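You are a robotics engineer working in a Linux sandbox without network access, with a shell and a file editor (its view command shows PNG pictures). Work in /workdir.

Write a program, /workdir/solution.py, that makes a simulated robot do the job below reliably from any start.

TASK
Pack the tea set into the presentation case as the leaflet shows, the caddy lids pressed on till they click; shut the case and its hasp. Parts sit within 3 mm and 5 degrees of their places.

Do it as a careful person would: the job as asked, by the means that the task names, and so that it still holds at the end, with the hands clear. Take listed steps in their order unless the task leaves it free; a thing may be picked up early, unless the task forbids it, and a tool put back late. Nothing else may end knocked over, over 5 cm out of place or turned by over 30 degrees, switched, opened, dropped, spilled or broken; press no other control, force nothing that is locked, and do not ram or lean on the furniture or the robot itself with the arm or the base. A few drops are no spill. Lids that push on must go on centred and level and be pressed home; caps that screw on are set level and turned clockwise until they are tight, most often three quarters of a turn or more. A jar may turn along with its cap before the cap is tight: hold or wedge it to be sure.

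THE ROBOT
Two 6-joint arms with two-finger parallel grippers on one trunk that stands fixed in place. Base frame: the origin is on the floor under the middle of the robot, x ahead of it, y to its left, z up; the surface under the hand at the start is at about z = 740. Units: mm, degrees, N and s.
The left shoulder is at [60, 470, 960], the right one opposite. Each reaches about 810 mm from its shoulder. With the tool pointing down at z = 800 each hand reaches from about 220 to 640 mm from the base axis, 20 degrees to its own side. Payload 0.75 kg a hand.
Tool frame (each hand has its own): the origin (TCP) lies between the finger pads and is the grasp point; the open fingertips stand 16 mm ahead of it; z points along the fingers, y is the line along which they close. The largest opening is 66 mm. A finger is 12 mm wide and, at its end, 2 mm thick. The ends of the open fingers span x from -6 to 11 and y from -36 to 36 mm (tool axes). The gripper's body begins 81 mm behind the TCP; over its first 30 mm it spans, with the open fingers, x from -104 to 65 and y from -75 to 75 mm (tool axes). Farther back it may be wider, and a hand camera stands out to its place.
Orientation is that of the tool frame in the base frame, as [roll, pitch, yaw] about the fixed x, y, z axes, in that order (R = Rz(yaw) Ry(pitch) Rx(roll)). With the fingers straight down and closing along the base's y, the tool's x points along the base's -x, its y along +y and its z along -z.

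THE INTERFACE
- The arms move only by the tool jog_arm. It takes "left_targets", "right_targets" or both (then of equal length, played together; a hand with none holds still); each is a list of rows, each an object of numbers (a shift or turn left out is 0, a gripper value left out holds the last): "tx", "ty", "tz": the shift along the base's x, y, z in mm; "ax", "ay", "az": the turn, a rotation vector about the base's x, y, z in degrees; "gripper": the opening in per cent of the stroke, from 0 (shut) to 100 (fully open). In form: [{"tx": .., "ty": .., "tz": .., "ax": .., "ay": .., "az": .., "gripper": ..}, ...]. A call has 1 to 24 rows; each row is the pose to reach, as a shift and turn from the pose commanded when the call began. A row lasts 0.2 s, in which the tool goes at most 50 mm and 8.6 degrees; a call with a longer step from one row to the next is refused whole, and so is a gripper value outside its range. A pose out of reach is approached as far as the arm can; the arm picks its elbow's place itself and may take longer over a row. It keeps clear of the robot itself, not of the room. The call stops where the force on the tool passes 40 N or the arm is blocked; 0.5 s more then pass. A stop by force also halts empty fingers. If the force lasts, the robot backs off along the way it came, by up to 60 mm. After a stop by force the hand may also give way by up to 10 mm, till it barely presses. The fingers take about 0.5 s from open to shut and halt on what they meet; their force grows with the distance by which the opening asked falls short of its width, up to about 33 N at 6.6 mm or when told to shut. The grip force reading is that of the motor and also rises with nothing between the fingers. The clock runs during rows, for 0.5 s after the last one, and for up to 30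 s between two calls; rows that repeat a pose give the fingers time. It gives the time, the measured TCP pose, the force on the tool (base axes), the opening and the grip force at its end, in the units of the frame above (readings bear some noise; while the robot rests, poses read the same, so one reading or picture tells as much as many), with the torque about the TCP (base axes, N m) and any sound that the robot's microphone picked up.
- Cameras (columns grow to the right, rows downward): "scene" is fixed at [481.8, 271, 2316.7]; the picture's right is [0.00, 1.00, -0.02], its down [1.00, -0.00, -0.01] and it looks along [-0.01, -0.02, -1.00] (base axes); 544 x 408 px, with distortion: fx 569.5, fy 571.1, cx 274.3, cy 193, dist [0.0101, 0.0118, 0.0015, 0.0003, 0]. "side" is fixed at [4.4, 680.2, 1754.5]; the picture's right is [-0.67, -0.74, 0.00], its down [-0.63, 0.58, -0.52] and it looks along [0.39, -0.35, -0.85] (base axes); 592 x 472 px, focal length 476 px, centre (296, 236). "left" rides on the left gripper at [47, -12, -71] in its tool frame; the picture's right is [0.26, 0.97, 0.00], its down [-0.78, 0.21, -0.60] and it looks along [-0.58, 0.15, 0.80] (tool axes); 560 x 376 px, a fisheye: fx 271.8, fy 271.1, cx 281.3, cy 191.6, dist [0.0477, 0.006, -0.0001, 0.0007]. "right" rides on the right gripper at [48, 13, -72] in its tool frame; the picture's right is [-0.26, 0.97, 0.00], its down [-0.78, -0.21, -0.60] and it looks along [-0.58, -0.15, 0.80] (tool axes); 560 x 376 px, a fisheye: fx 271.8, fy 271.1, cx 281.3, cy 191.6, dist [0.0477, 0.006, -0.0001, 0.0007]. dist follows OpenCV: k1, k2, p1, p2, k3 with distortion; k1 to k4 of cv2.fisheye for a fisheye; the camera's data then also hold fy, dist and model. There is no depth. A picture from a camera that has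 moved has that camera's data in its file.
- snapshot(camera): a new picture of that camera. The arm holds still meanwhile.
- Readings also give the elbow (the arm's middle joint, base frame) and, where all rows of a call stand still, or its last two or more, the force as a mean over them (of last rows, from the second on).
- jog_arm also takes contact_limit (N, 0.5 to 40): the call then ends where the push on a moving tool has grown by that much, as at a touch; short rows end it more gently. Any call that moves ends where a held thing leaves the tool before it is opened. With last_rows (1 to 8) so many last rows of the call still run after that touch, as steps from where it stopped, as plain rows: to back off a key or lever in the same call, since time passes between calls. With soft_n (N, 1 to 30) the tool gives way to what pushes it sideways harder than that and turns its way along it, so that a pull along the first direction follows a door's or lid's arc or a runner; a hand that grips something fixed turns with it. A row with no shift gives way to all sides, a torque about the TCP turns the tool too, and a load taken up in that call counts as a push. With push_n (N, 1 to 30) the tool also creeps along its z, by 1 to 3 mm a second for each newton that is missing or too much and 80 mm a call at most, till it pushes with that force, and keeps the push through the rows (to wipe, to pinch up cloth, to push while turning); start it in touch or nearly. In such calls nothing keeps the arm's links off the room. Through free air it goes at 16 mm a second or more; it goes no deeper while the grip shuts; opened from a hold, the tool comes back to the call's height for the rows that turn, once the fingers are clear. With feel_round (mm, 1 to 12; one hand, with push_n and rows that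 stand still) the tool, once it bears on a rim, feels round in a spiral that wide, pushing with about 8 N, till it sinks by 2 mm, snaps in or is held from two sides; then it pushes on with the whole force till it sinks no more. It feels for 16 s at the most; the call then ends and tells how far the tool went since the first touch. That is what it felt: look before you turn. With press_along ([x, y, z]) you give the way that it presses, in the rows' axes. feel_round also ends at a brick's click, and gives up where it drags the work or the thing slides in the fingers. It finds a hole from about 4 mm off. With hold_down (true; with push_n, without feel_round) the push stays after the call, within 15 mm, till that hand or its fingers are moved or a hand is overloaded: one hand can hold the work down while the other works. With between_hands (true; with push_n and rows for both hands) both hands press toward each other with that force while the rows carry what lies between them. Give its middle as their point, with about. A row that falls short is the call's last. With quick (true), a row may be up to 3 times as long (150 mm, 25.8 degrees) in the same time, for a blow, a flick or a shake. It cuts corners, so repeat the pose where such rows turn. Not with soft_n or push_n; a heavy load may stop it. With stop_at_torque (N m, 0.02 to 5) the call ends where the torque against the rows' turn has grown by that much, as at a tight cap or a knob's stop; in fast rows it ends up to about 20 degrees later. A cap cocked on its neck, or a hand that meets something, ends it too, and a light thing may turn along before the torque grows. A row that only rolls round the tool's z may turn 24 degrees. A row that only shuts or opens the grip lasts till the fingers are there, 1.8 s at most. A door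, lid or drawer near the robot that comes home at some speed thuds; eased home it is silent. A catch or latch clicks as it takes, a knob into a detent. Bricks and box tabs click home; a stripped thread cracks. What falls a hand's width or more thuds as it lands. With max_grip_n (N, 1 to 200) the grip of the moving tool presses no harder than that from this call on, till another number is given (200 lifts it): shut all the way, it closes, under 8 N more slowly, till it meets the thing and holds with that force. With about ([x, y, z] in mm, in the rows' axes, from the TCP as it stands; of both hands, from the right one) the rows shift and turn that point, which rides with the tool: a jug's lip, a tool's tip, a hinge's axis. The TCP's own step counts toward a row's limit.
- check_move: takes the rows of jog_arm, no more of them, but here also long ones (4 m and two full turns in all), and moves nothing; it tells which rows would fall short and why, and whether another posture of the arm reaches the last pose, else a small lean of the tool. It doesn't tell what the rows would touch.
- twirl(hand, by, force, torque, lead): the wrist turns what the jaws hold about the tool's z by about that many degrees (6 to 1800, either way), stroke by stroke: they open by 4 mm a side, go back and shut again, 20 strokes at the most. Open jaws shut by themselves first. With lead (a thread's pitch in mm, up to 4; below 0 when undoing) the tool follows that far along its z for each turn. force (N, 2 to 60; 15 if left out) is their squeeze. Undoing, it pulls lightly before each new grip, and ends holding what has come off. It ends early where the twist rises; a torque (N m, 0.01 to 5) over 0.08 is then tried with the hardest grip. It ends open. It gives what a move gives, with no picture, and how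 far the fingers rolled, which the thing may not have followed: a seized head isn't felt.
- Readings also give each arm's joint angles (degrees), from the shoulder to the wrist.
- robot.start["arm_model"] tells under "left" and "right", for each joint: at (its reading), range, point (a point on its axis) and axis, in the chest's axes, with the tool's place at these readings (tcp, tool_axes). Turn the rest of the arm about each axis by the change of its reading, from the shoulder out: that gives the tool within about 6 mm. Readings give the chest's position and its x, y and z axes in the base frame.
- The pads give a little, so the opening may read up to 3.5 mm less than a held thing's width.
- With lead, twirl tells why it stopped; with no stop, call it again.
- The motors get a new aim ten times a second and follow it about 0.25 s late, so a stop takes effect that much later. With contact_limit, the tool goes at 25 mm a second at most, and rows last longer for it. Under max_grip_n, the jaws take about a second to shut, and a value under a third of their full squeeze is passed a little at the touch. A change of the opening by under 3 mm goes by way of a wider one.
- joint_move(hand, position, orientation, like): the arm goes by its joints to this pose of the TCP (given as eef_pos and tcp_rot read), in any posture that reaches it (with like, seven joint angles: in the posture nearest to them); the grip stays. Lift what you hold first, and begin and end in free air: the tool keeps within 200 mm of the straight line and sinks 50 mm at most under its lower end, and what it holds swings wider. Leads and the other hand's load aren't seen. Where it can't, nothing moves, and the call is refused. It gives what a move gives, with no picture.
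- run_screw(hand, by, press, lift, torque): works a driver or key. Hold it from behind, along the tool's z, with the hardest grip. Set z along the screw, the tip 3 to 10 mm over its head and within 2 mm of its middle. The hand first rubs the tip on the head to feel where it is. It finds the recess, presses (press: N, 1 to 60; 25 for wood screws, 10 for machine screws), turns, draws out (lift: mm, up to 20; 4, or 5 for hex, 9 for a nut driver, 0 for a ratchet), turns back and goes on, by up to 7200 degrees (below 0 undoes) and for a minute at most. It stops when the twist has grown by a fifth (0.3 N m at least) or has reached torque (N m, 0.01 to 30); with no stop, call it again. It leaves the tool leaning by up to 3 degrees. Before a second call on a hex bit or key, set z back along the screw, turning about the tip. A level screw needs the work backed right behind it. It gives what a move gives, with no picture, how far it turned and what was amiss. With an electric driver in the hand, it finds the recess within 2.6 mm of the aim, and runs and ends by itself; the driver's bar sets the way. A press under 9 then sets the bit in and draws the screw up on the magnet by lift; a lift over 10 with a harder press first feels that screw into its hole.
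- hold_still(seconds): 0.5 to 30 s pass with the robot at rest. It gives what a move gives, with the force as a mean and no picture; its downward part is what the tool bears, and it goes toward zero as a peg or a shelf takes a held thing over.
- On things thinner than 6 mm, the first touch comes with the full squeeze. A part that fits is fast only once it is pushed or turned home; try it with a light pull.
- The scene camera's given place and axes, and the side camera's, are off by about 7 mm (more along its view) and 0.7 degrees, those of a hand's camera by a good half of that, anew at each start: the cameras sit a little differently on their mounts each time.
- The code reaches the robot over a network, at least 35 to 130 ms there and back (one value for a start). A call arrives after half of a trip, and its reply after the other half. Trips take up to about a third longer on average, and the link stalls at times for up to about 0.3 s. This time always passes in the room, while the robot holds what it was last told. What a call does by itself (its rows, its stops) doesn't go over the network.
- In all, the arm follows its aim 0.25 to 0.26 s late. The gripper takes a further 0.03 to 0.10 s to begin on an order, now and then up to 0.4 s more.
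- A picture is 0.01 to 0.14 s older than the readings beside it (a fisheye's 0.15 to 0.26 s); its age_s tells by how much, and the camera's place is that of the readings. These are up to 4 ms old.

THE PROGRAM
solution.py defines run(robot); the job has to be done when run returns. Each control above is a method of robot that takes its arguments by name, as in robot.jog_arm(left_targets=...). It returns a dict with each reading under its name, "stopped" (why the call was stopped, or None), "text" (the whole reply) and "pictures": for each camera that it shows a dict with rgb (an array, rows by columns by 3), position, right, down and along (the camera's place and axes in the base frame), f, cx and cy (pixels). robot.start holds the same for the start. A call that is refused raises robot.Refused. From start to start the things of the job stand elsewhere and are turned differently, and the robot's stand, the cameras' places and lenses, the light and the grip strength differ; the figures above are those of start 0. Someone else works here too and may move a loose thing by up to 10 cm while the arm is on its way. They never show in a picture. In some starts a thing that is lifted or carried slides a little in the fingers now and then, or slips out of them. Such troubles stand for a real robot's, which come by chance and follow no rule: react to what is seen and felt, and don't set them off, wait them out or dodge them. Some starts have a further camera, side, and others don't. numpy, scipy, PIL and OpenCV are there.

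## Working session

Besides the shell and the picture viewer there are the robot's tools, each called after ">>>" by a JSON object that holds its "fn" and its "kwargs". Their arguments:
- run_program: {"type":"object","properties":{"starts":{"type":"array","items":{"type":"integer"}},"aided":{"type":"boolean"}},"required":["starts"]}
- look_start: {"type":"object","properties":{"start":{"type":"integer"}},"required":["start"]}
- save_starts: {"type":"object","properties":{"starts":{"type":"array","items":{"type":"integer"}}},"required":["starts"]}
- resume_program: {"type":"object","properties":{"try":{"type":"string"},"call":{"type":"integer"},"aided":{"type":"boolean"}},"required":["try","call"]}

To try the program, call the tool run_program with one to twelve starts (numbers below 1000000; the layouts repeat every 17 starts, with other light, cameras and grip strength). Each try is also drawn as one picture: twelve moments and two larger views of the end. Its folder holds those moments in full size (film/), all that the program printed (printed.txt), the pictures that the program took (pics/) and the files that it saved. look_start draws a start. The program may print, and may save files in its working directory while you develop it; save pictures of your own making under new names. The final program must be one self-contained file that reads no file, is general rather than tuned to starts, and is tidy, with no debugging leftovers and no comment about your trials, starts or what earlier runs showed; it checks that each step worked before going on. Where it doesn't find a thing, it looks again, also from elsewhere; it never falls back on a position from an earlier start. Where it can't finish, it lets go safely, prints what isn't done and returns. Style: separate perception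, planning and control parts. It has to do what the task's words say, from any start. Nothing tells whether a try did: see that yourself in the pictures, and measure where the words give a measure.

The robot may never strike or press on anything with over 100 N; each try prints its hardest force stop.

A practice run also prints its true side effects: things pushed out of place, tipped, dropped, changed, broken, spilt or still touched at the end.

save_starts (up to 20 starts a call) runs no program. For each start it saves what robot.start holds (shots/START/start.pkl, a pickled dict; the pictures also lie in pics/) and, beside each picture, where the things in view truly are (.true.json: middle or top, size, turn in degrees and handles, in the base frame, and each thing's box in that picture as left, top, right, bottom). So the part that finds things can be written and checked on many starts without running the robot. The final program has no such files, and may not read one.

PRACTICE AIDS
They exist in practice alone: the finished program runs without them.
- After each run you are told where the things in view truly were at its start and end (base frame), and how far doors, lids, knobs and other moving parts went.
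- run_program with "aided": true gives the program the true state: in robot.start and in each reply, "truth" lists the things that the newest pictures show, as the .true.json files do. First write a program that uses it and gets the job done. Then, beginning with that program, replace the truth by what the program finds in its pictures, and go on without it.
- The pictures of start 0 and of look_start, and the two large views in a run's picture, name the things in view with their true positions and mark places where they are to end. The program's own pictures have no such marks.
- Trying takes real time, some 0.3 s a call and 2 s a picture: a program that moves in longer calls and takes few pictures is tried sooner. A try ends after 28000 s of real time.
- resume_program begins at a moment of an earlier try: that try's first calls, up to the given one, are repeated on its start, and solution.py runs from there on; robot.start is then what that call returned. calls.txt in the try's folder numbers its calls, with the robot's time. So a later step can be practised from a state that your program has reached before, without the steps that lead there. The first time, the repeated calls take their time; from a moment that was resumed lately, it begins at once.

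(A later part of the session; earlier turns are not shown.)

```bash
cd /workdir; cat src/c_colour.py src/d_edges.py src/f_layout.py
```

```text
# ======================================================================
# Perception: materials, told apart by their tint (log of red and of blue over green)
# ======================================================================

DARK, TABLE, GREY, BOARD, LINING, BAMBOO, BROWN, RED, RUST, GREEN, OLIVE, NAVY, CLOTH = range(13)

TINT_STREAKS = [
    (TABLE, (-0.22, -0.06), (-0.14, -0.04)), (GREY, (-0.04, 0.0), (0.04, -0.10)),
    (GREY, (-0.03, 0.0), (-0.03, 0.14)), (BOARD, (0.13, -0.25), (0.215, -0.37)),
    (LINING, (0.16, -0.52), (0.36, -1.30)), (BAMBOO, (0.24, -0.46), (0.37, -0.70)),
    (BROWN, (0.26, -0.16), (0.42, -0.52)), (BROWN, (0.42, -0.52), (0.54, -0.90)),
    (RED, (0.50, -0.02), (1.40, -0.08)), (RUST, (0.65, -0.38), (1.20, -0.42)),
    (GREEN, (-0.38, -0.24), (-0.95, -0.47)), (OLIVE, (-0.12, -0.52), (-0.60, -0.54)),
    (NAVY, (-0.07, 0.33), (-0.22, 0.65)), (CLOTH, (-0.27, 0.44), (-0.55, 0.70))]
TINT_STEP, TINT_SPAN = 0.01, 1.6


def material_table():
    axis = np.arange(-TINT_SPAN, TINT_SPAN, TINT_STEP) + TINT_STEP / 2
    tints = np.stack(np.meshgrid(axis, axis, indexing='ij'), -1)
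    distances = []
    for _, a, b in TINT_STREAKS:
        a, b = vec(*a), vec(*b)
        along = np.clip((tints - a) @ (b - a) / norm(b - a) ** 2, 0, 1)
        distances.append(np.linalg.norm(tints - a - along[..., None] * (b - a), axis=-1))
    return np.array([streak[0] for streak in TINT_STREAKS], np.uint8)[np.argmin(distances, 0)]


MATERIAL_OF_TINT = material_table()


def tint_cells(image):
    level = np.log(cv2.GaussianBlur(image, (0, 0), 0.5) + 3)
    cells = (level[..., [0, 2]] - level[..., [1]] + TINT_SPAN) / TINT_STEP
    return np.clip(cells, 0, len(MATERIAL_OF_TINT) - 1).astype(int)


def materials(image):
    cells = tint_cells(image)
    return np.where(image.max(2) < 16, DARK, MATERIAL_OF_TINT[cells[..., 0], cells[..., 1]]).astype(np.uint8)


def among(labels, kinds):
    table = np.zeros(256, bool)
    table[list(kinds)] = True
    return table[labels]


def white_balance(picture):
    """Gains that give the table top and the wooden boards their known tints."""
    image = np.asarray(picture['rgb'])[..., :3].astype(np.float32)
    cells = tint_cells(image)[image.max(2) > 45]
    counts = np.zeros(MATERIAL_OF_TINT.shape)
    np.add.at(counts, (cells[:, 0], cells[:, 1]), 1)
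    counts = cv2.GaussianBlur(counts, (0, 0), 1.5)
    span = 18

    def around(tint):
        i, j = (round((t + TINT_SPAN) / TINT_STEP) for t in tint)
        return counts[i - span:i + span + 1, j - span:j + span + 1]

    both = around((-0.17, -0.05)) * (around((0.17, -0.32)) + 0.1 * around((0.18, -0.6)))
    i, j = np.unravel_index(both.argmax(), both.shape)
    return np.exp(-vec(i - span + 0.5, 0, j - span + 0.5) * TINT_STEP)
# ======================================================================
# Perception: fitting the edges of a known shape to a picture
# ======================================================================

BRIGHTER = vec(0.4, 0.4, 0.2)
YELLOWER = vec(0.5, 0.5, -1.0)
BLUER = vec(-0.3, -0.7, 1.0)
REDDER = vec(1.0, -0.6, -0.4)
ANY_CHANGE = vec(0.0, 0.0, 0.0)
MIRROR = 1 << 15


class Edges:
    """Samples on a shape's edges: place, direction, outward side and how the colour changes outward.

    Where inside is not 0, its bits name the materials that have to end at the edge; a MIRROR may show any colour.
    """

    def __init__(self, point, tangent, outward, change, inside=0):
        self.point = np.atleast_2d(point)
        self.tangent, self.outward, self.change = (
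            np.broadcast_to(a, self.point.shape) for a in (tangent, outward, change))
        self.inside = np.broadcast_to(inside, len(self.point))

    def __len__(self):
        return len(self.point)

    def fields(self):
        return self.point, self.tangent, self.outward, self.change, self.inside

    def __getitem__(self, keep):
        return Edges(*(field[keep] for field in self.fields()))

    def placed(self, T):
        R = T[:3, :3].T
        return Edges(apply(T, self.point), self.tangent @ R, self.outward @ R, self.change, self.inside)

    @staticmethod
    def join(pieces):
        return Edges(*map(np.concatenate, zip(*(piece.fields() for piece in pieces))))

    @staticmethod
    def line(a, b, outward, change, count, inside=0):
        a, b = np.asarray(a, float), np.asarray(b, float)
        t = (np.arange(count)[:, None] + 0.5) / count
        return Edges(a + t * (b - a), unit(b - a), np.asarray(outward, float), change, inside)

    @staticmethod
    def circle(centre, radius, change, count=36):
        a = (np.arange(count) + 0.5) * 2 * np.pi / count
        radial = np.c_[np.cos(a), np.sin(a), 0 * a]
        return Edges(centre + radius * radial, np.c_[-np.sin(a), np.cos(a), 0 * a], radial, change)


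def bits(*kinds):
    return sum(1 << kind for kind in kinds)


def strength(step, change):
    """How much of the expected change a step in colour has; where any change will do, tint counts most."""
    unsigned = np.sqrt(np.maximum(3.0 * np.sum(step ** 2, -1) - 8.0 * step.mean(-1) ** 2, 0.0))
    return np.where(change.any(-1), np.sum(step * change, -1), unsigned)


def sample(image, pixels, border=0, method=cv2.INTER_LINEAR):
    shape = pixels.shape[:-1]
    flat = np.ascontiguousarray(pixels, np.float32).reshape(-1, 2)
    rows = -(-len(flat) // 1024) or 1
    padded = np.zeros((rows * 1024, 2), np.float32)
    padded[:len(flat)] = flat
    out = cv2.remap(image, padded.reshape(rows, 1024, 2), None, method, borderValue=(border,) * 4)
    return out.reshape((rows * 1024,) + image.shape[2:])[:len(flat)].reshape(shape + image.shape[2:])


class View:
    """A picture with its lens, the camera's pose and the pixels that show the robot's own fingers."""

    def __init__(self, picture, T=None, gains=(1.0, 1.0, 1.0)):
        self.lens = Lens(picture)
        self.raw = np.asarray(picture['rgb'])[..., :3]
        self.hidden = np.zeros(self.raw.shape[:2], np.uint8)
        if self.lens.fisheye:
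            black = (cv2.blur(self.raw.max(2), (3, 3)) < 4).astype(np.uint8)
            rows, columns = np.indices(black.shape)
            black[np.hypot(columns - self.lens.c[0], rows - self.lens.c[1]) < 0.5 * self.lens.width] = 0
            self.hidden = cv2.dilate(black, np.ones((13, 13), np.uint8))
        self.place(camera_pose(picture) if T is None else T)
        self.image = cv2.GaussianBlur(self.raw.astype(np.float32), (0, 0), 0.6) * np.float32(gains)
        self.labels = materials(self.image)

    def place(self, T):
        self.T, self.to_camera, self.eye = T, inverse(T), T[:3, 3]

    def project(self, points):
        return self.lens.project(apply(self.to_camera, points))

    def rays(self, pixels):
        return self.lens.rays(pixels) @ self.T[:3, :3].T

    def on_level(self, pixels, height):
        d = self.rays(pixels)
        return self.eye + d * ((height - self.eye[2]) / np.minimum(d[..., 2], -1e-3))[..., None]

    def shows(self, points):
        return sample(self.hidden, self.project(points), 1, cv2.INTER_NEAREST) == 0

    def scale_at(self, point):
        """Pixels per millimetre."""
        return self.lens.f[0] / max(norm(point - self.eye), 1.0)

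    def trace(self, edges):
        """Pixels of the edge samples and their outward normals in the picture."""
        p = edges.point
        uv, along, out = self.project(np.stack([p, p + 0.1 * edges.tangent, p + 0.1 * edges.outward]))
        t = unit(along - uv)
        n = np.c_[-t[:, 1], t[:, 0]]
        return uv, n * np.where(np.sum((out - uv) * n, 1) < 0, -1.0, 1.0)[:, None]

    def holds(self, pixels, inside):
        """Whether the pixels show one of the materials whose bits are set."""
        return (inside >> sample(self.labels, pixels, DARK, cv2.INTER_NEAREST)) & 1

    def match(self, edges, reach, hidden):
        """Finds the best step in colour within reach (pixels) of each sample, across the edge."""
        uv, n = self.trace(edges)
        visible = sample(hidden, uv, 1, cv2.INTER_NEAREST) == 0
        edges, uv, n = edges[visible], uv[visible], n[visible]
        t = np.c_[n[:, 1], -n[:, 0]]
        step = 0.5 if reach < 4 else 1.0
        s = np.arange(-math.ceil(reach / step) - 2, math.ceil(reach / step) + 3) * step
        line = uv[:, None] + n[:, None] * s[:, None]
        profile = sample(self.image, line + t[:, None] * vec(-0.8, 0.8)[:, None, None, None]).mean(0)
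        slope = (profile[:, 2:] - profile[:, :-2]) / (2 * step)
        d = strength(slope, edges.change[:, None])
        line, s, middle = line[:, 2:-2], s[2:-2], d[:, 1:-1]
        peak = (middle >= d[:, 2:]) & (middle > d[:, :-2]) & (middle > 2.0)
        peak &= sample(hidden, line, 1, cv2.INTER_NEAREST) == 0
        if edges.inside.any():
            within, beyond = self.holds(line + n[:, None] * vec(-2.2, 2.6)[:, None, None, None], edges.inside[:, None])
            peak &= ((within | (edges.inside >= MIRROR)[:, None]) > beyond) | (edges.inside == 0)[:, None]
        merit = np.where(peak, np.sqrt(np.abs(middle)) * np.exp(-0.7 * (s / reach) ** 2), 0.0)
        i, k = np.arange(len(uv)), merit.argmax(1)
        bend = np.minimum(d[i, k] - 2 * d[i, k + 1] + d[i, k + 2], -1e-6)
        offset = s[k] + step * np.clip(0.5 * (d[i, k] - d[i, k + 2]) / bend, -0.5, 0.5)
        return Matches(visible, uv + n * offset[:, None], n, merit[i, k] > 0)


class Matches:
    """Which samples of some edges are visible, and for these, where the picture has its edge."""

    def __init__(self, visible, pixel, normal, found):
        self.visible, self.pixel, self.normal, self.found = visible, pixel, normal, found

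    def misses(self, view, points):
        return np.sum((view.project(points) - self.pixel) * self.normal, -1)

    def normal_equations(self, view, points, pivot, width):
        """Robust least squares for a shift and a turn (radians) about the pivot; also how many samples agree."""
        points = points[self.visible]
        miss = self.misses(view, points + np.vstack([np.zeros(3), 0.05 * np.eye(3)])[:, None])
        slide = (miss[1:] - miss[0]).T / 0.05
        J = np.c_[slide, np.cross(points - pivot, slide)]
        weight = self.found / (1 + (miss[0] / (1.5 * width)) ** 2) ** 2 / (2.0 * width) ** 2
        agreeing = np.sum(self.found * np.exp(-0.5 * (miss[0] / 0.9) ** 2))
        return J.T @ (J * weight[:, None]), -J.T @ (weight * miss[0]), agreeing


class Fit:
    """A shape's pose, the information that the edges hold on it, and how many of them agree."""

    def __init__(self, T, information, agreeing, visible, total):
        self.T, self.information = T, information
        self.agreeing, self.visible = agreeing, visible
        self.support = agreeing / max(visible, 1.0)
        self.shown = visible / max(total, 1.0)


def spread(*sigmas):
    """Information matrix of independent errors."""
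    return np.diag(1.0 / np.square(np.array(sigmas, float)))


def refine(outline, sights, T, prior, reaches, centre=None):
    """Moves a shape's pose T till its edges lie on those in the pictures.

    sights are (view, hidden pixels); outline(eye) gives the edges that show from the eye, in the shape's frame.
    prior is the information on the pose's shift and turn (base axes) from centre, which is T if left out.
    """
    centre = T if centre is None else centre
    units = np.r_[np.ones(3), np.radians(np.ones(3))]
    for reach in reaches:
        width = max(0.45, 0.22 * reach)
        shapes = [outline(apply(inverse(T), view.eye)) for view, _ in sights]
        found = [view.match(edges.placed(T), reach, hidden) for (view, hidden), edges in zip(sights, shapes)]
        for _ in range(2):
            sums = [matches.normal_equations(view, apply(T, edges.point), T[:3, 3], width)
                    for (view, _), edges, matches in zip(sights, shapes, found)]
            information, pull, agreeing = (sum(terms) for terms in zip(*sums))
            information, pull = information * np.outer(units, units), pull * units
            T = moved(T, np.linalg.solve(information + prior, pull + prior @ difference(centre, T)))
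    return Fit(T, information, agreeing, sum(m.visible.sum() for m in found), sum(map(len, shapes)))

# ======================================================================
# Perception: the table, the boards and the case in the overhead picture
# ======================================================================

class Chart:
    """A grid on a level plane over the table."""
    low, cell, shape = vec(120.0, -1000.0), 4.0, (230, 500)

    def __init__(self, view, height):
        self.view, self.height = view, height
        self.points = self.point(np.moveaxis(np.indices(self.shape), 0, -1))
        self.labels = sample(view.labels, view.project(self.points), GREY, cv2.INTER_NEAREST)

    def point(self, index):
        xy = self.low + self.cell * np.asarray(index)
        return np.concatenate([xy, np.full(xy.shape[:-1] + (1,), self.height)], -1)

    def stencil(self, centre, size, shapes):
        """Paints convex shapes, given as (points, label), as they would show in a square of the chart."""
        canvas = np.full((2 * size + 1,) * 2, TABLE, np.uint8)
        eye = self.view.eye
        for points, label in shapes:
            flat = eye + (points - eye) * ((self.height - eye[2]) / (points[:, 2] - eye[2]))[:, None]
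            cells = np.round((flat - centre)[:, 1::-1] / self.cell + size).astype(np.int32)
            cv2.fillConvexPoly(canvas, cv2.convexHull(cells), int(label))
        return canvas

    def search(self, near, reach, yaws, size, shapes, worth):
        """The pose near a point at which the shapes agree best; worth[painted label] scores each seen label."""
        reach = int(reach / self.cell)
        index = np.round((near[:2] - self.low) / self.cell).astype(int)
        centre = self.point(index)
        margin = size + reach
        seen = np.pad(self.labels, margin, constant_values=GREY)[
            index[0]:index[0] + 2 * margin + 1, index[1]:index[1] + 2 * margin + 1]
        gain = {label: np.float32([scores.get(k, 0.0) for k in range(CLOTH + 1)])[seen]
                for label, scores in worth.items()}
        best = (-np.inf, None)
        for yaw in yaws:
            T = pose([centre[0], centre[1], TABLE_Z], turn_z(yaw))
            painted = self.stencil(centre, size, shapes(T))
            total = sum(cv2.matchTemplate(gain[label], np.float32(painted == label), cv2.TM_CCORR) for label in gain)
            shift = np.array(np.unravel_index(total.argmax(), total.shape)) - reach
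            if total.max() > best[0]:
                best = (total.max(), shifted(T, np.r_[shift * self.cell, 0.0]))
        return best[1], best[0] * self.cell ** 2

    def densest(self, mask, width):
        density = cv2.GaussianBlur(np.float32(mask), (0, 0), width / self.cell)
        return self.point(np.unravel_index(density.argmax(), self.shape))


def spot_case(view, lid_angle):
    """The open case's rough pose in an overhead view, or None."""
    chart = Chart(view, TABLE_Z + INSERT_TOP)

    def shapes(T):
        lid = T @ lid_pose(lid_angle)
        painted = [(apply(T, box_points(*CASE_BOX)), NAVY),
                   (apply(T, box_points(vec(*-CASE_INNER, INSERT_TOP), vec(*CASE_INNER, INSERT_TOP))), LINING),
                   (apply(lid, box_points(*LID_BOX)), NAVY)]
        if apply(inverse(lid), view.eye)[2] < CASE_TOP:
            painted.append((apply(lid, box_points(vec(*-CASE_INNER, CASE_TOP), vec(*CASE_INNER, CASE_TOP))), BAMBOO))
        return painted

    outside = {TABLE: -1.0, BOARD: -0.5}
    worth = {NAVY: {NAVY: 1.0, LINING: -1.0, **outside}, LINING: {LINING: 1.0, NAVY: -1.0, **outside},
             BAMBOO: {LINING: 0.5, NAVY: 0.5, **outside}}
    near = chart.densest(cv2.erode(np.uint8(among(chart.labels, (LINING, NAVY))), np.ones((5, 5))), 90.0)
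    T, score = chart.search(near, 160.0, np.arange(0, 360, 8), 85, shapes, worth)
    T, score = chart.search(T[:3, 3], 24.0, heading(T[:3, 0]) + np.arange(-7, 8), 85, shapes, worth)
    return T if score > 25000 else None


def spot_boards(view):
    """Rough poses of the wooden boards in an overhead view, the left one first."""
    chart = Chart(view, TABLE_Z + BOARD_THICK)
    corners = box_points(vec(*-BOARD_HALF, BOARD_THICK), vec(*BOARD_HALF, BOARD_THICK))
    wood = cv2.erode(np.uint8(chart.labels == BOARD), np.ones((5, 5)))
    boards = []
    for _ in range(2):
        near, yaws = chart.densest(wood, 80.0), np.arange(-40, 41, 4)
        for reach in (100.0, 16.0):
            T, score = chart.search(near, reach, yaws, 60, lambda T: [(apply(T, corners), BOARD)],
                                    {BOARD: {BOARD: 1.0, TABLE: -2.0}})
            near, yaws = T[:3, 3], heading(T[:3, 0]) + np.arange(-3, 3.1, 0.5)
        wood[np.all(np.abs(apply(inverse(T), chart.points)[..., :2]) < BOARD_HALF + 60, -1)] = 0
        if score > 15000:
            boards.append(T)
    return sorted(boards, key=lambda T: -T[1, 3])


def spot_leaflet(view):
    """The corners of the largest bright, grey patch on the table in an overhead view, or None."""
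    chart = Chart(view, TABLE_Z)
    brightness = sample(view.image @ np.float32(BRIGHTER), view.project(chart.points))
    table = np.median(brightness[chart.labels == TABLE])
    paper = np.uint8((chart.labels == GREY) & (brightness > 1.35 * table) & (chart.points[..., 0] > 550))
    paper = cv2.morphologyEx(cv2.morphologyEx(paper, cv2.MORPH_CLOSE, np.ones((3, 3))), cv2.MORPH_OPEN, np.ones((3, 3)))
    contours = cv2.findContours(paper, cv2.RETR_EXTERNAL, cv2.CHAIN_APPROX_SIMPLE)[0]
    hulls = [cv2.convexHull(contour) for contour in contours]
    hulls = [hull for hull in hulls if cv2.contourArea(hull) * chart.cell ** 2 > 25000]
    if not hulls:
        return None
    return chart.point(cv2.approxPolyDP(max(hulls, key=cv2.contourArea), 2.0, True)[:, 0, ::-1])
```

```bash
cd /workdir; cat src/g_calibration.py src/h_eyes.py src/i_world.py src/j_eyes.py
```

```text
# ======================================================================
# Perception: a Kalman filter on the arms' errors, the cameras' mounts and the fixed landmarks
# ======================================================================

def small_poses(steps):
    """Poses of an array of shifts and rotation vectors."""
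    T = np.zeros(steps.shape[:-1] + (4, 4))
    T[..., :3, :3] = Rotation.from_rotvec(steps[..., 3:].reshape(-1, 3), degrees=True).as_matrix().reshape(
        steps.shape[:-1] + (3, 3))
    T[..., :3, 3] = steps[..., :3]
    T[..., 3, 3] = 1.0
    return T


class Calibration:
    """Knows where the tools and cameras truly are, and the poses of the case and the boards."""

    JOINT_ERROR = [2.0, 2.0, 2.0, 3.0, 3.0, 3.0]
    SLACK = vec(0.15, 0.15, 0.15, 0.2, 0.2, 0.2)
    SLACK_TRAVEL = 25.0

    def __init__(self, start, linkages):
        self.linkages = linkages
        self.blocks, self.x, self.P = {}, np.zeros(0), np.zeros((0, 0))
        self.base, self.last_angles = {}, {}
        for side in SIDES:
            self.base[side] = inverse(read_pose(start, side)) @ camera_pose(start['pictures'][side])
            self.last_angles[side] = linkages[side].angles(start)
            self._add((side, 'joints'), self.JOINT_ERROR)
            self._add((side, 'sag'), [0.5, 0.5, 0.5, 0.5])
            self._add((side, 'stand'), [1.0, 1.0, 3.0, 0.1, 0.1, 0.1])
            self._add((side, 'slack'), self.SLACK)
            self._add((side, 'mount'), [3.5, 3.5, 3.5, 0.3, 0.3, 0.3])
        self.base['scene'] = camera_pose(start['pictures']['scene'])
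        self._add(('scene', 'mount'), [6.0, 6.0, 12.0, 0.6, 0.6, 0.6])

    def _add(self, name, sigmas):
        n, m = len(self.x), len(sigmas)
        self.blocks[name] = slice(n, n + m)
        self.x = np.r_[self.x, np.zeros(m)]
        self.P = np.pad(self.P, (0, m))
        self.P[n:, n:] = np.diag(np.square(sigmas))

    def _part(self, name, x=None):
        return (self.x if x is None else x)[..., self.blocks[name]]

    def loosen(self, name, sigmas):
        block = self.blocks[name]
        self.P[block, block] += np.diag(np.square(sigmas))

    def set_landmark(self, name, T, sigmas=(25.0, 25.0, 5.0)):
        if name not in self.blocks:
            self._add(name, sigmas)
        block = self.blocks[name]
        self.x[block] = T[0, 3], T[1, 3], heading(T[:3, 0])
        self.P[block], self.P[:, block] = 0.0, 0.0
        self.loosen(name, sigmas)

    def landmark(self, name, x=None):
        v = self._part(name, x)
        zero = np.zeros(v.shape[:-1] + (1,))
        return small_poses(np.concatenate([v[..., :2], zero + TABLE_Z, zero, zero, v[..., 2:]], -1))

    def joint_errors(self, side, angles, x=None):
        linkage = self.linkages[side]
        elbow, wrist, fore, T = linkage.frames(angles)
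        across = spin(2, angles[..., 0])[..., 1]
        hand = np.cross(T[..., :3, 2], -UP)
        forearm = np.cross(fore[..., 2], -UP) + 0.4 * hand
        upper = np.cross(unit(elbow - linkage.shoulder), -UP) + 0.7 * forearm
        loads = np.stack([np.sum(upper * across, -1), np.sum(forearm * across, -1),
                          np.sum(hand * fore[..., 2], -1), np.sum(hand * fore[..., 1], -1)], -1)
        errors = self._part((side, 'joints'), x) + self._part((side, 'slack'), x) + 0 * angles
        errors[..., 1:5] += self._part((side, 'sag'), x) * loads
        return errors

    def stand(self, side, x=None):
        shoulder = pose(self.linkages[side].shoulder)
        return shoulder @ small_poses(self._part((side, 'stand'), x)) @ inverse(shoulder)

    def tool(self, side, angles, x=None):
        """The tool's true pose at the angles that the motors read."""
        return self.stand(side, x) @ self.linkages[side].tool(angles + self.joint_errors(side, angles, x))

    def angles_for(self, side, T):
        """The angles that the motors have to read for the tool to be at T, and the reach to spare."""
        true, spare = self.linkages[side].solve(inverse(self.stand(side)) @ T)
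        return true - self.joint_errors(side, true - self._part((side, 'joints'))), spare

    def mount(self, name, x=None):
        return self.base[name] @ small_poses(self._part((name, 'mount'), x))

    def seat_camera(self, side, position):
        self.x[self.blocks[side, 'mount']][:3] = apply(inverse(self.base[side]), position)

    def state(self):
        return self.x.copy(), self.P.copy()

    def restore(self, state):
        self.x, self.P = (array.copy() for array in state)

    def forget_slack(self, side, keep):
        block = self.blocks[side, 'slack']
        self.x[block] *= keep
        self.P[block] *= keep
        self.P[:, block] *= keep
        self.loosen((side, 'slack'), self.SLACK * math.sqrt(1 - keep ** 2))

    def travel(self, side, angles):
        """The part of a joint's error that the model leaves out is forgotten as the arm moves."""
        self.forget_slack(side, 0.9 * math.exp(-norm(angles - self.last_angles[side]) / self.SLACK_TRAVEL))
        self.last_angles[side] = angles

    def _twists(self, place):
        """How a pose, given as a function of the state, shifts at the origin and turns with each state entry."""
        step = 1e-3
        T = place(np.vstack([self.x, self.x + step * np.eye(len(self.x))]))
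        D = (T[1:] - T[0]) @ inverse(T[0]) / step
        return np.c_[D[:, :3, 3], D[:, 2, 1], D[:, 0, 2], D[:, 1, 0]].T

    def doubt(self, view, camera, place, points):
        """The largest standard deviation, in pixels, of where the points show."""
        twists = self._twists(place) - self._twists(camera)
        shifts = twists[:3].T[:, None] + np.cross(twists[3:].T[:, None], points)
        J = (view.project(points + 1e-3 * shifts) - view.project(points)) / 1e-3
        return math.sqrt(np.einsum('ipc,ij,jpc->p', J, self.P, J, optimize=True).max())

    def explain_turn(self, camera, rotvec):
        """The likeliest state in which the camera is turned by so much."""
        J = self._twists(camera)[3:]
        return self.x + self.P @ J.T @ np.linalg.solve(J @ self.P @ J.T, np.radians(rotvec))

    def observe(self, view, camera, shapes, reaches, guess=None):
        """Updates the state from the edges in a view; gives how many of each shape's edges agree, and show.

        camera and each shape's place are functions of the state; shapes are (outline, place, hidden pixels).
        """
        prior, precision = self.x.copy(), np.linalg.inv(self.P)
        if guess is not None:
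            self.x = guess
        camera_twists = self._twists(camera)
        twists = [self._twists(place) - camera_twists for _, place, _ in shapes]
        view.place(camera(self.x))
        for reach in reaches:
            width = max(0.45, 0.22 * reach)
            found = []
            for outline, place, hidden in shapes:
                T = place(self.x)
                edges = outline(apply(inverse(T), view.eye))
                found.append((edges.point, view.match(edges.placed(T), reach, hidden)))
            for _ in range(3):
                information, pull, counts = precision.copy(), precision @ (prior - self.x), []
                for (_, place, _), (points, matches), twist in zip(shapes, found, twists):
                    A, b, agreeing = matches.normal_equations(view, apply(place(self.x), points), np.zeros(3), width)
                    information += twist.T @ A @ twist
                    pull += twist.T @ b
                    counts.append((agreeing, matches.visible.sum()))
                self.x = self.x + np.linalg.solve(information, pull)
                view.place(camera(self.x))
        self.P = np.linalg.inv(information)
        self.P = (self.P + self.P.T) / 2
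        return counts

# ======================================================================
# Perception: taking pictures, and keeping the calibration up to date with each
# ======================================================================

def cube_grid(reach, step):
    axis = np.arange(-reach, reach + 1e-6, step)
    return np.stack(np.meshgrid(axis, axis, axis), -1).reshape(-1, 3)


def paint(mask, view, polygon, steps=6):
    corners = np.concatenate([np.linspace(a, b, steps, endpoint=False)
                              for a, b in zip(polygon, np.roll(polygon, -1, 0))])
    cv2.fillPoly(mask, [np.round(np.clip(view.project(corners), -2000, 2000)).astype(np.int32)], 1)


def paint_hull(mask, view, points):
    pixels = view.project(points[apply(view.to_camera, points)[:, 2] > 5.0])
    if len(pixels) > 2:
        cv2.fillConvexPoly(mask, cv2.convexHull(np.round(np.clip(pixels, -2000, 2000)).astype(np.int32)), 1)


def grown(mask, pixels):
    return cv2.dilate(mask, np.ones((2 * pixels + 1,) * 2, np.uint8))


def finger_mask(view, tool, gap):
    mask = np.zeros_like(view.hidden)
    for sign in (1, -1):
        paint(mask, view, apply(tool, on_finger(FINGER_SILHOUETTE, sign, gap)))
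    return grown(mask, 3)


def camera_seat(view, gap):
    """Where a hand's camera sits in the tool's frame, from a view of the fingers that is placed in that frame."""
    shifts = cube_grid(15.0, 1.5)
    edges = finger_outline(gap)[::2]
    brightness = view.image @ np.float32(BRIGHTER)
    pixels, normals = view.project(edges.point + shifts[:, None]), view.trace(edges)[1]
    outer, inner = sample(brightness, pixels + 4 * normals), sample(brightness, pixels - 4 * normals)
    merit = np.mean(np.clip(np.log((outer + 10) / (inner + 10)), -0.5, 0.7) - np.clip(inner - 60, 0, 40) / 60, 1)
    fits = []
    for _ in range(4):
        shift = shifts[merit.argmax()]
        merit[np.linalg.norm(shifts - shift, axis=1) < 4] = -np.inf
        fits.append(refine(lambda eye: finger_outline(gap), [(view, view.hidden)], pose(shift),
                           spread(4, 4, 4, 0.05, 0.05, 0.05), (6, 4, 3, 2), pose()))
    return view.eye - max(fits, key=lambda fit: fit.agreeing).T[:3, 3]


def rough_turns(view, world):
    """The turns of the camera, about its own axes, that best lay the landmarks on their materials."""
    probes = []
    for name, T in world.landmarks().items():
        edges = world.landmark_outline(name, apply(inverse(T), view.eye))
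        sides = [(-10.0, BOARD, True), (10.0, TABLE, True)]
        if name == 'case':
            edges, sides = edges[edges.change[:, 2] > 0.5], [(-8.0, LINING, True), (14.0, LINING, False)]
        probes += [(p, label, there) for offset, label, there in sides
                   for p in apply(T, edges.point + offset * edges.outward)]
    points, labels, there = map(np.array, zip(*probes))
    turns = cube_grid(10.0, 2.0)
    pixels = view.lens.project(apply(view.to_camera, points) @ Rotation.from_rotvec(turns, degrees=True).as_matrix())
    seen = sample(np.where(view.hidden > 0, DARK, view.labels).astype(np.uint8), pixels, DARK, cv2.INTER_NEAREST)
    votes = np.sum(np.where((seen == labels) == there, 1.0, -1.0) * among(seen, (TABLE, BOARD, LINING, NAVY)), 1)
    for _ in range(4):
        best = turns[votes.argmax()]
        votes[np.linalg.norm(turns - best, axis=1) < 3.0] = -np.inf
        yield best

# ======================================================================
# Perception: what stands where
# ======================================================================

class Solid:
    """An obstacle: a distance function in the frame T, and points that enclose it."""

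    def __init__(self, T, distance, points):
        self.to_own, self.distance = inverse(T), distance
        points = apply(T, points)
        self.low, self.high = points.min(0), points.max(0)


def block(low, high, T=np.eye(4)):
    low, high = vec(*low), vec(*high)
    return Solid(T, lambda points: box_distance(points, low, high), box_points(low, high))


def leaning_board(corners):
    """The leaflet as an obstacle: it stands on the near side of its outline and leans back."""
    along = np.roll(corners, -1, 0) - corners
    normals = unit(np.cross(along, UP))
    normals *= np.sign(np.sum(normals * (corners - corners.mean(0)), 1))[:, None]
    normals[:, 2] = 0.3 * np.maximum(-normals[:, 0], 0.0)
    offsets = np.sum(normals * corners, 1) + 10.0
    return Solid(pose(), lambda points: np.max(points @ normals.T - offsets, -1),
                 np.vstack([corners - 20.0, corners + vec(20, 20, 320)]))


class World:
    """The case, the boards, the leaflet and the parts, as far as they have been seen."""

    def __init__(self, calibration):
        self.calibration = calibration
        self.board_names, self.leaflet, self.parts = [], None, []
        self.lid_angle = LID_OPEN
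        self.middle = None

    @property
    def case(self):
        return self.calibration.landmark('case')

    @property
    def lid(self):
        return self.case @ lid_pose(self.lid_angle)

    @property
    def boards(self):
        return [self.calibration.landmark(name) for name in self.board_names]

    def landmarks(self):
        return {name: self.calibration.landmark(name) for name in ['case'] + self.board_names}

    def behind_case(self, eye, points, margin=0.0):
        """Whether the lid, or for points beside it the case's lower half, stands in the line of sight."""
        return crosses_box(self.lid, LID_BOX, eye, points, margin) | (
            crosses_box(self.case, CASE_BOX, eye, points, margin) & ~self.over_case(points, 1.0))

    def landmark_outline(self, name, eye):
        """The edges of a landmark, in its own frame, that the case leaves in sight."""
        edges = (case_outline if name == 'case' else board_outline)(eye)
        T = self.calibration.landmark(name)
        return edges[~self.behind_case(apply(T, eye), apply(T, edges.point), 2.5)]

    def survey_from_above(self, view):
        """Finds the case, the boards and the leaflet afresh in an overhead view."""
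        case, boards = spot_case(view, self.lid_angle), spot_boards(view)
        if case is None or len(boards) < 2:
            return False
        self.board_names = ['left board', 'right board']
        for name, T in zip(['case'] + self.board_names, [case] + boards):
            self.calibration.set_landmark(name, T)
        self.leaflet = spot_leaflet(view)
        self.middle = (boards[0][:3, 3] + boards[1][:3, 3]) / 2
        return True

    def in_work_area(self, points):
        offset = points - self.middle
        inside = (offset[..., 0] > -213) & (offset[..., 0] < 400) & (offset[..., 1] > -595) & (offset[..., 1] < 575)
        if self.leaflet is not None:
            inside &= leaning_board(self.leaflet).distance(points) > 0
        return inside

    def over_case(self, points, margin=0.0):
        return np.all(np.abs(apply(inverse(self.case), points)[..., :2]) < CASE_HALF + margin, -1)

    def ground(self, points):
        """The height of what lies under the points: the table, a board or the case's insert."""
        height = np.full(np.shape(points)[:-1], TABLE_Z)
        for T in self.boards:
            height[np.all(np.abs(apply(inverse(T), points)[..., :2]) < BOARD_HALF, -1)] += BOARD_THICK
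        return np.where(self.over_case(points), TABLE_Z + INSERT_TOP, height)

    def dropped(self, shape, T):
        """The pose at which the shape, lowered straight, meets the ground."""
        points = apply(T, shape.body)
        return shifted(T, UP * np.max(self.ground(points) - points[:, 2]))

    def missing(self):
        """The shape of each part of the set that has not been found."""
        return [shape for shape, count in TEA_SET.items()
                for _ in range(count - sum(part.shape is shape for part in self.parts))]

    def case_hulls(self):
        return [apply(self.case, box_points(*CASE_BOX, 6)), apply(self.lid, box_points(*LID_BOX, 6))]

    def covers(self):
        """Convex things that may hide the landmarks."""
        return [hull for part in self.parts for hull in part.hulls()]

    def case_solids(self):
        return [Solid(self.case, case_distance, box_points(*CASE_BOX)),
                Solid(self.lid, lid_distance, np.vstack([box_points(*LID_BOX), box_points(*HASP_BOX)]))]

    def grounds(self):
        """What parts stand on: the table, the boards and the case's lower half."""
        return [block((self.middle[0] - 225, -1500, 0), (1500, 1500, TABLE_Z)), self.case_solids()[0]] + [
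            Solid(T, board_distance, box_points(vec(*-BOARD_HALF, 0), vec(*BOARD_HALF, BOARD_THICK))) for T in self.boards]

    def furniture(self):
        """The robot's stand, the wall shelf and the linen at the table's right end, and the leaflet."""
        x, y = self.middle[:2]
        solids = [block((-300, -700, 0), (200, 700, 885)), block((x - 305, -1500, 1240), (1500, y - 690, 2000)),
                  block((x - 200, -1500, 0), (1500, y - 600, TABLE_Z + 35))]
        return solids + ([] if self.leaflet is None else [leaning_board(self.leaflet)])

    def obstacles(self, but=()):
        return self.furniture() + self.case_solids()[1:] + [
            Solid(part.T, part.shape.distance, np.vstack(part.shape.hulls)) for part in self.parts if part not in but]

    def solids(self, but=()):
        return self.grounds() + self.obstacles(but)

    def hidden_at(self, view, point, but=()):
        """The pixels in which something may hide a part at the point."""
        mask = np.zeros_like(view.hidden)
        case, lid = self.case_hulls()
        if not self.over_case(point, 10.0):
            ahead = point + np.linspace(0, 1, 40)[:, None] * (view.eye - point)
            for solid, hull in zip(self.case_solids(), (case, lid)):
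                if solid.distance(apply(solid.to_own, ahead)).min() < 30.0 and self.behind(view, point, solid):
                    paint_hull(mask, view, hull)
        sight = unit(point - view.eye)
        for part in self.parts:
            offset = part.middle - point
            if part not in but and offset @ sight < -5.0 and norm(np.cross(offset, sight)) < 100.0:
                for hull in part.hulls():
                    paint_hull(mask, view, hull)
        return grown(mask, 2) | view.hidden

    @staticmethod
    def behind(view, point, solid):
        """Whether the way from the point to the camera leads toward the solid."""
        here, nearer = solid.distance(apply(solid.to_own, [point, point + 20.0 * unit(view.eye - point)]))
        return nearer < here + 3.0


class Eyes:
    """Takes pictures, and places their cameras by the edges of the case and the boards."""

    def __init__(self, robot, world):
        self.robot, self.world, self.calibration = robot, world, world.calibration
        pictures = robot.start['pictures']
        self.gains = {camera: white_balance(pictures[camera]) for camera in ('scene',) + SIDES}
        self.blank = {side: self._seat(side, pictures[side], robot.start[side + '_finger_gap']) for side in SIDES}

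    def _seat(self, side, picture, gap):
        """Finds the camera's place on the hand; gives a view that knows how far each pixel is from being hidden."""
        calibration = self.calibration
        view = View(picture, calibration.mount(side))
        calibration.seat_camera(side, camera_seat(view, gap))
        calibration.observe(view, lambda x: calibration.mount(side, x),
                            [(lambda eye: finger_outline(gap), lambda x: small_poses(0 * x[..., :6]), view.hidden)], (2, 2))
        free = np.pad(1 - (view.hidden | finger_mask(view, pose(), FULL_GAP)), 1)
        view.inset = cv2.distanceTransform(free, cv2.DIST_L2, 3)[1:-1, 1:-1]
        return view

    def _place(self, name):
        return lambda x: self.calibration.landmark(name, x)

    def _shapes(self, names, hidden):
        return [(lambda eye, name=name: self.world.landmark_outline(name, eye), self._place(name), hidden)
                for name in names]

    def overhead(self, picture=None):
        picture = picture or self.robot.snapshot(camera='scene')['pictures']['scene']
        return View(picture, self.calibration.mount('scene'), self.gains['scene'])

    def find_landmarks(self):
        """Finds the case and the boards afresh from above; gives the view."""
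        view = self.overhead()
        if not self.world.survey_from_above(view):
            raise Trouble('the case or a board is not in sight')
        self.calibration.observe(view, lambda x: self.calibration.mount('scene', x),
                                 self._shapes(self.world.landmarks(), view.hidden), (4, 3, 2, 2))
        return view

    def look(self, arm, load=None):
        """A view from the arm's camera; load is a part that the hand holds."""
        calibration, side = self.calibration, arm.side
        picture = self.robot.snapshot(camera=side)['pictures'][side]
        arm.angles = arm.linkage.solve(camera_pose(picture) @ inverse(calibration.base[side]))[0]
        view = View(picture, arm.pose @ calibration.mount(side), self.gains[side])
        view.side, view.angles = side, arm.angles
        view.hidden |= finger_mask(view, arm.pose, arm.gap)
        self.locate(view)
        return view

    def locate(self, view):
        """Places a hand's view by the landmarks and learns from it, unless they are not where they should be.

        Afterwards view.astray names the landmarks that were not, and view.anchor is the case's pose.
        """
        calibration, world = self.calibration, self.world

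        def camera(x):
            return calibration.tool(view.side, view.angles, x) @ calibration.mount(view.side, x)

        view.place(camera(calibration.x))
        covered = np.zeros_like(view.hidden)
        for points in world.covers():
            paint_hull(covered, view, points)
        covered = grown(covered, 4) | view.hidden
        names, doubt = [], 0.0
        for name, T in world.landmarks().items():
            points = apply(T, world.landmark_outline(name, apply(inverse(T), view.eye)).point)
            points = points[sample(covered, view.project(points), 1, cv2.INTER_NEAREST) == 0]
            if len(points) >= 6:
                names.append(name)
                doubt = max(doubt, calibration.doubt(view, camera, self._place(name), points[::4]))
        guesses = [None] if names else []
        if doubt > 12.0:
            guesses = [calibration.explain_turn(camera, view.T[:3, :3] @ rotvec)
                       for rotvec in rough_turns(view, world)] + guesses
        reaches = [reach for reach in (20, 14, 10, 7) if reach < 3 * doubt] + [5, 3, 2, 2]
        view.astray, view.support, before = [], {}, calibration.state()
        for guess in guesses:
            view.support = dict(zip(names, calibration.observe(view, camera, self._shapes(names, covered), reaches, guess)))
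            view.astray = [name for name, (agreeing, visible) in view.support.items() if agreeing < 0.5 * visible - 8]
            if not view.astray:
                break
            calibration.restore(before)
            view.place(camera(calibration.x))
        view.anchor = world.case

    def relocate(self, view):
        """Places an earlier view anew, by what has been learnt since."""
        before = self.calibration.state()
        self.calibration.forget_slack(view.side, 0.0)
        self.locate(view)
        self.calibration.restore(before)
        view.place(self.world.case @ inverse(view.anchor) @ view.T)
```

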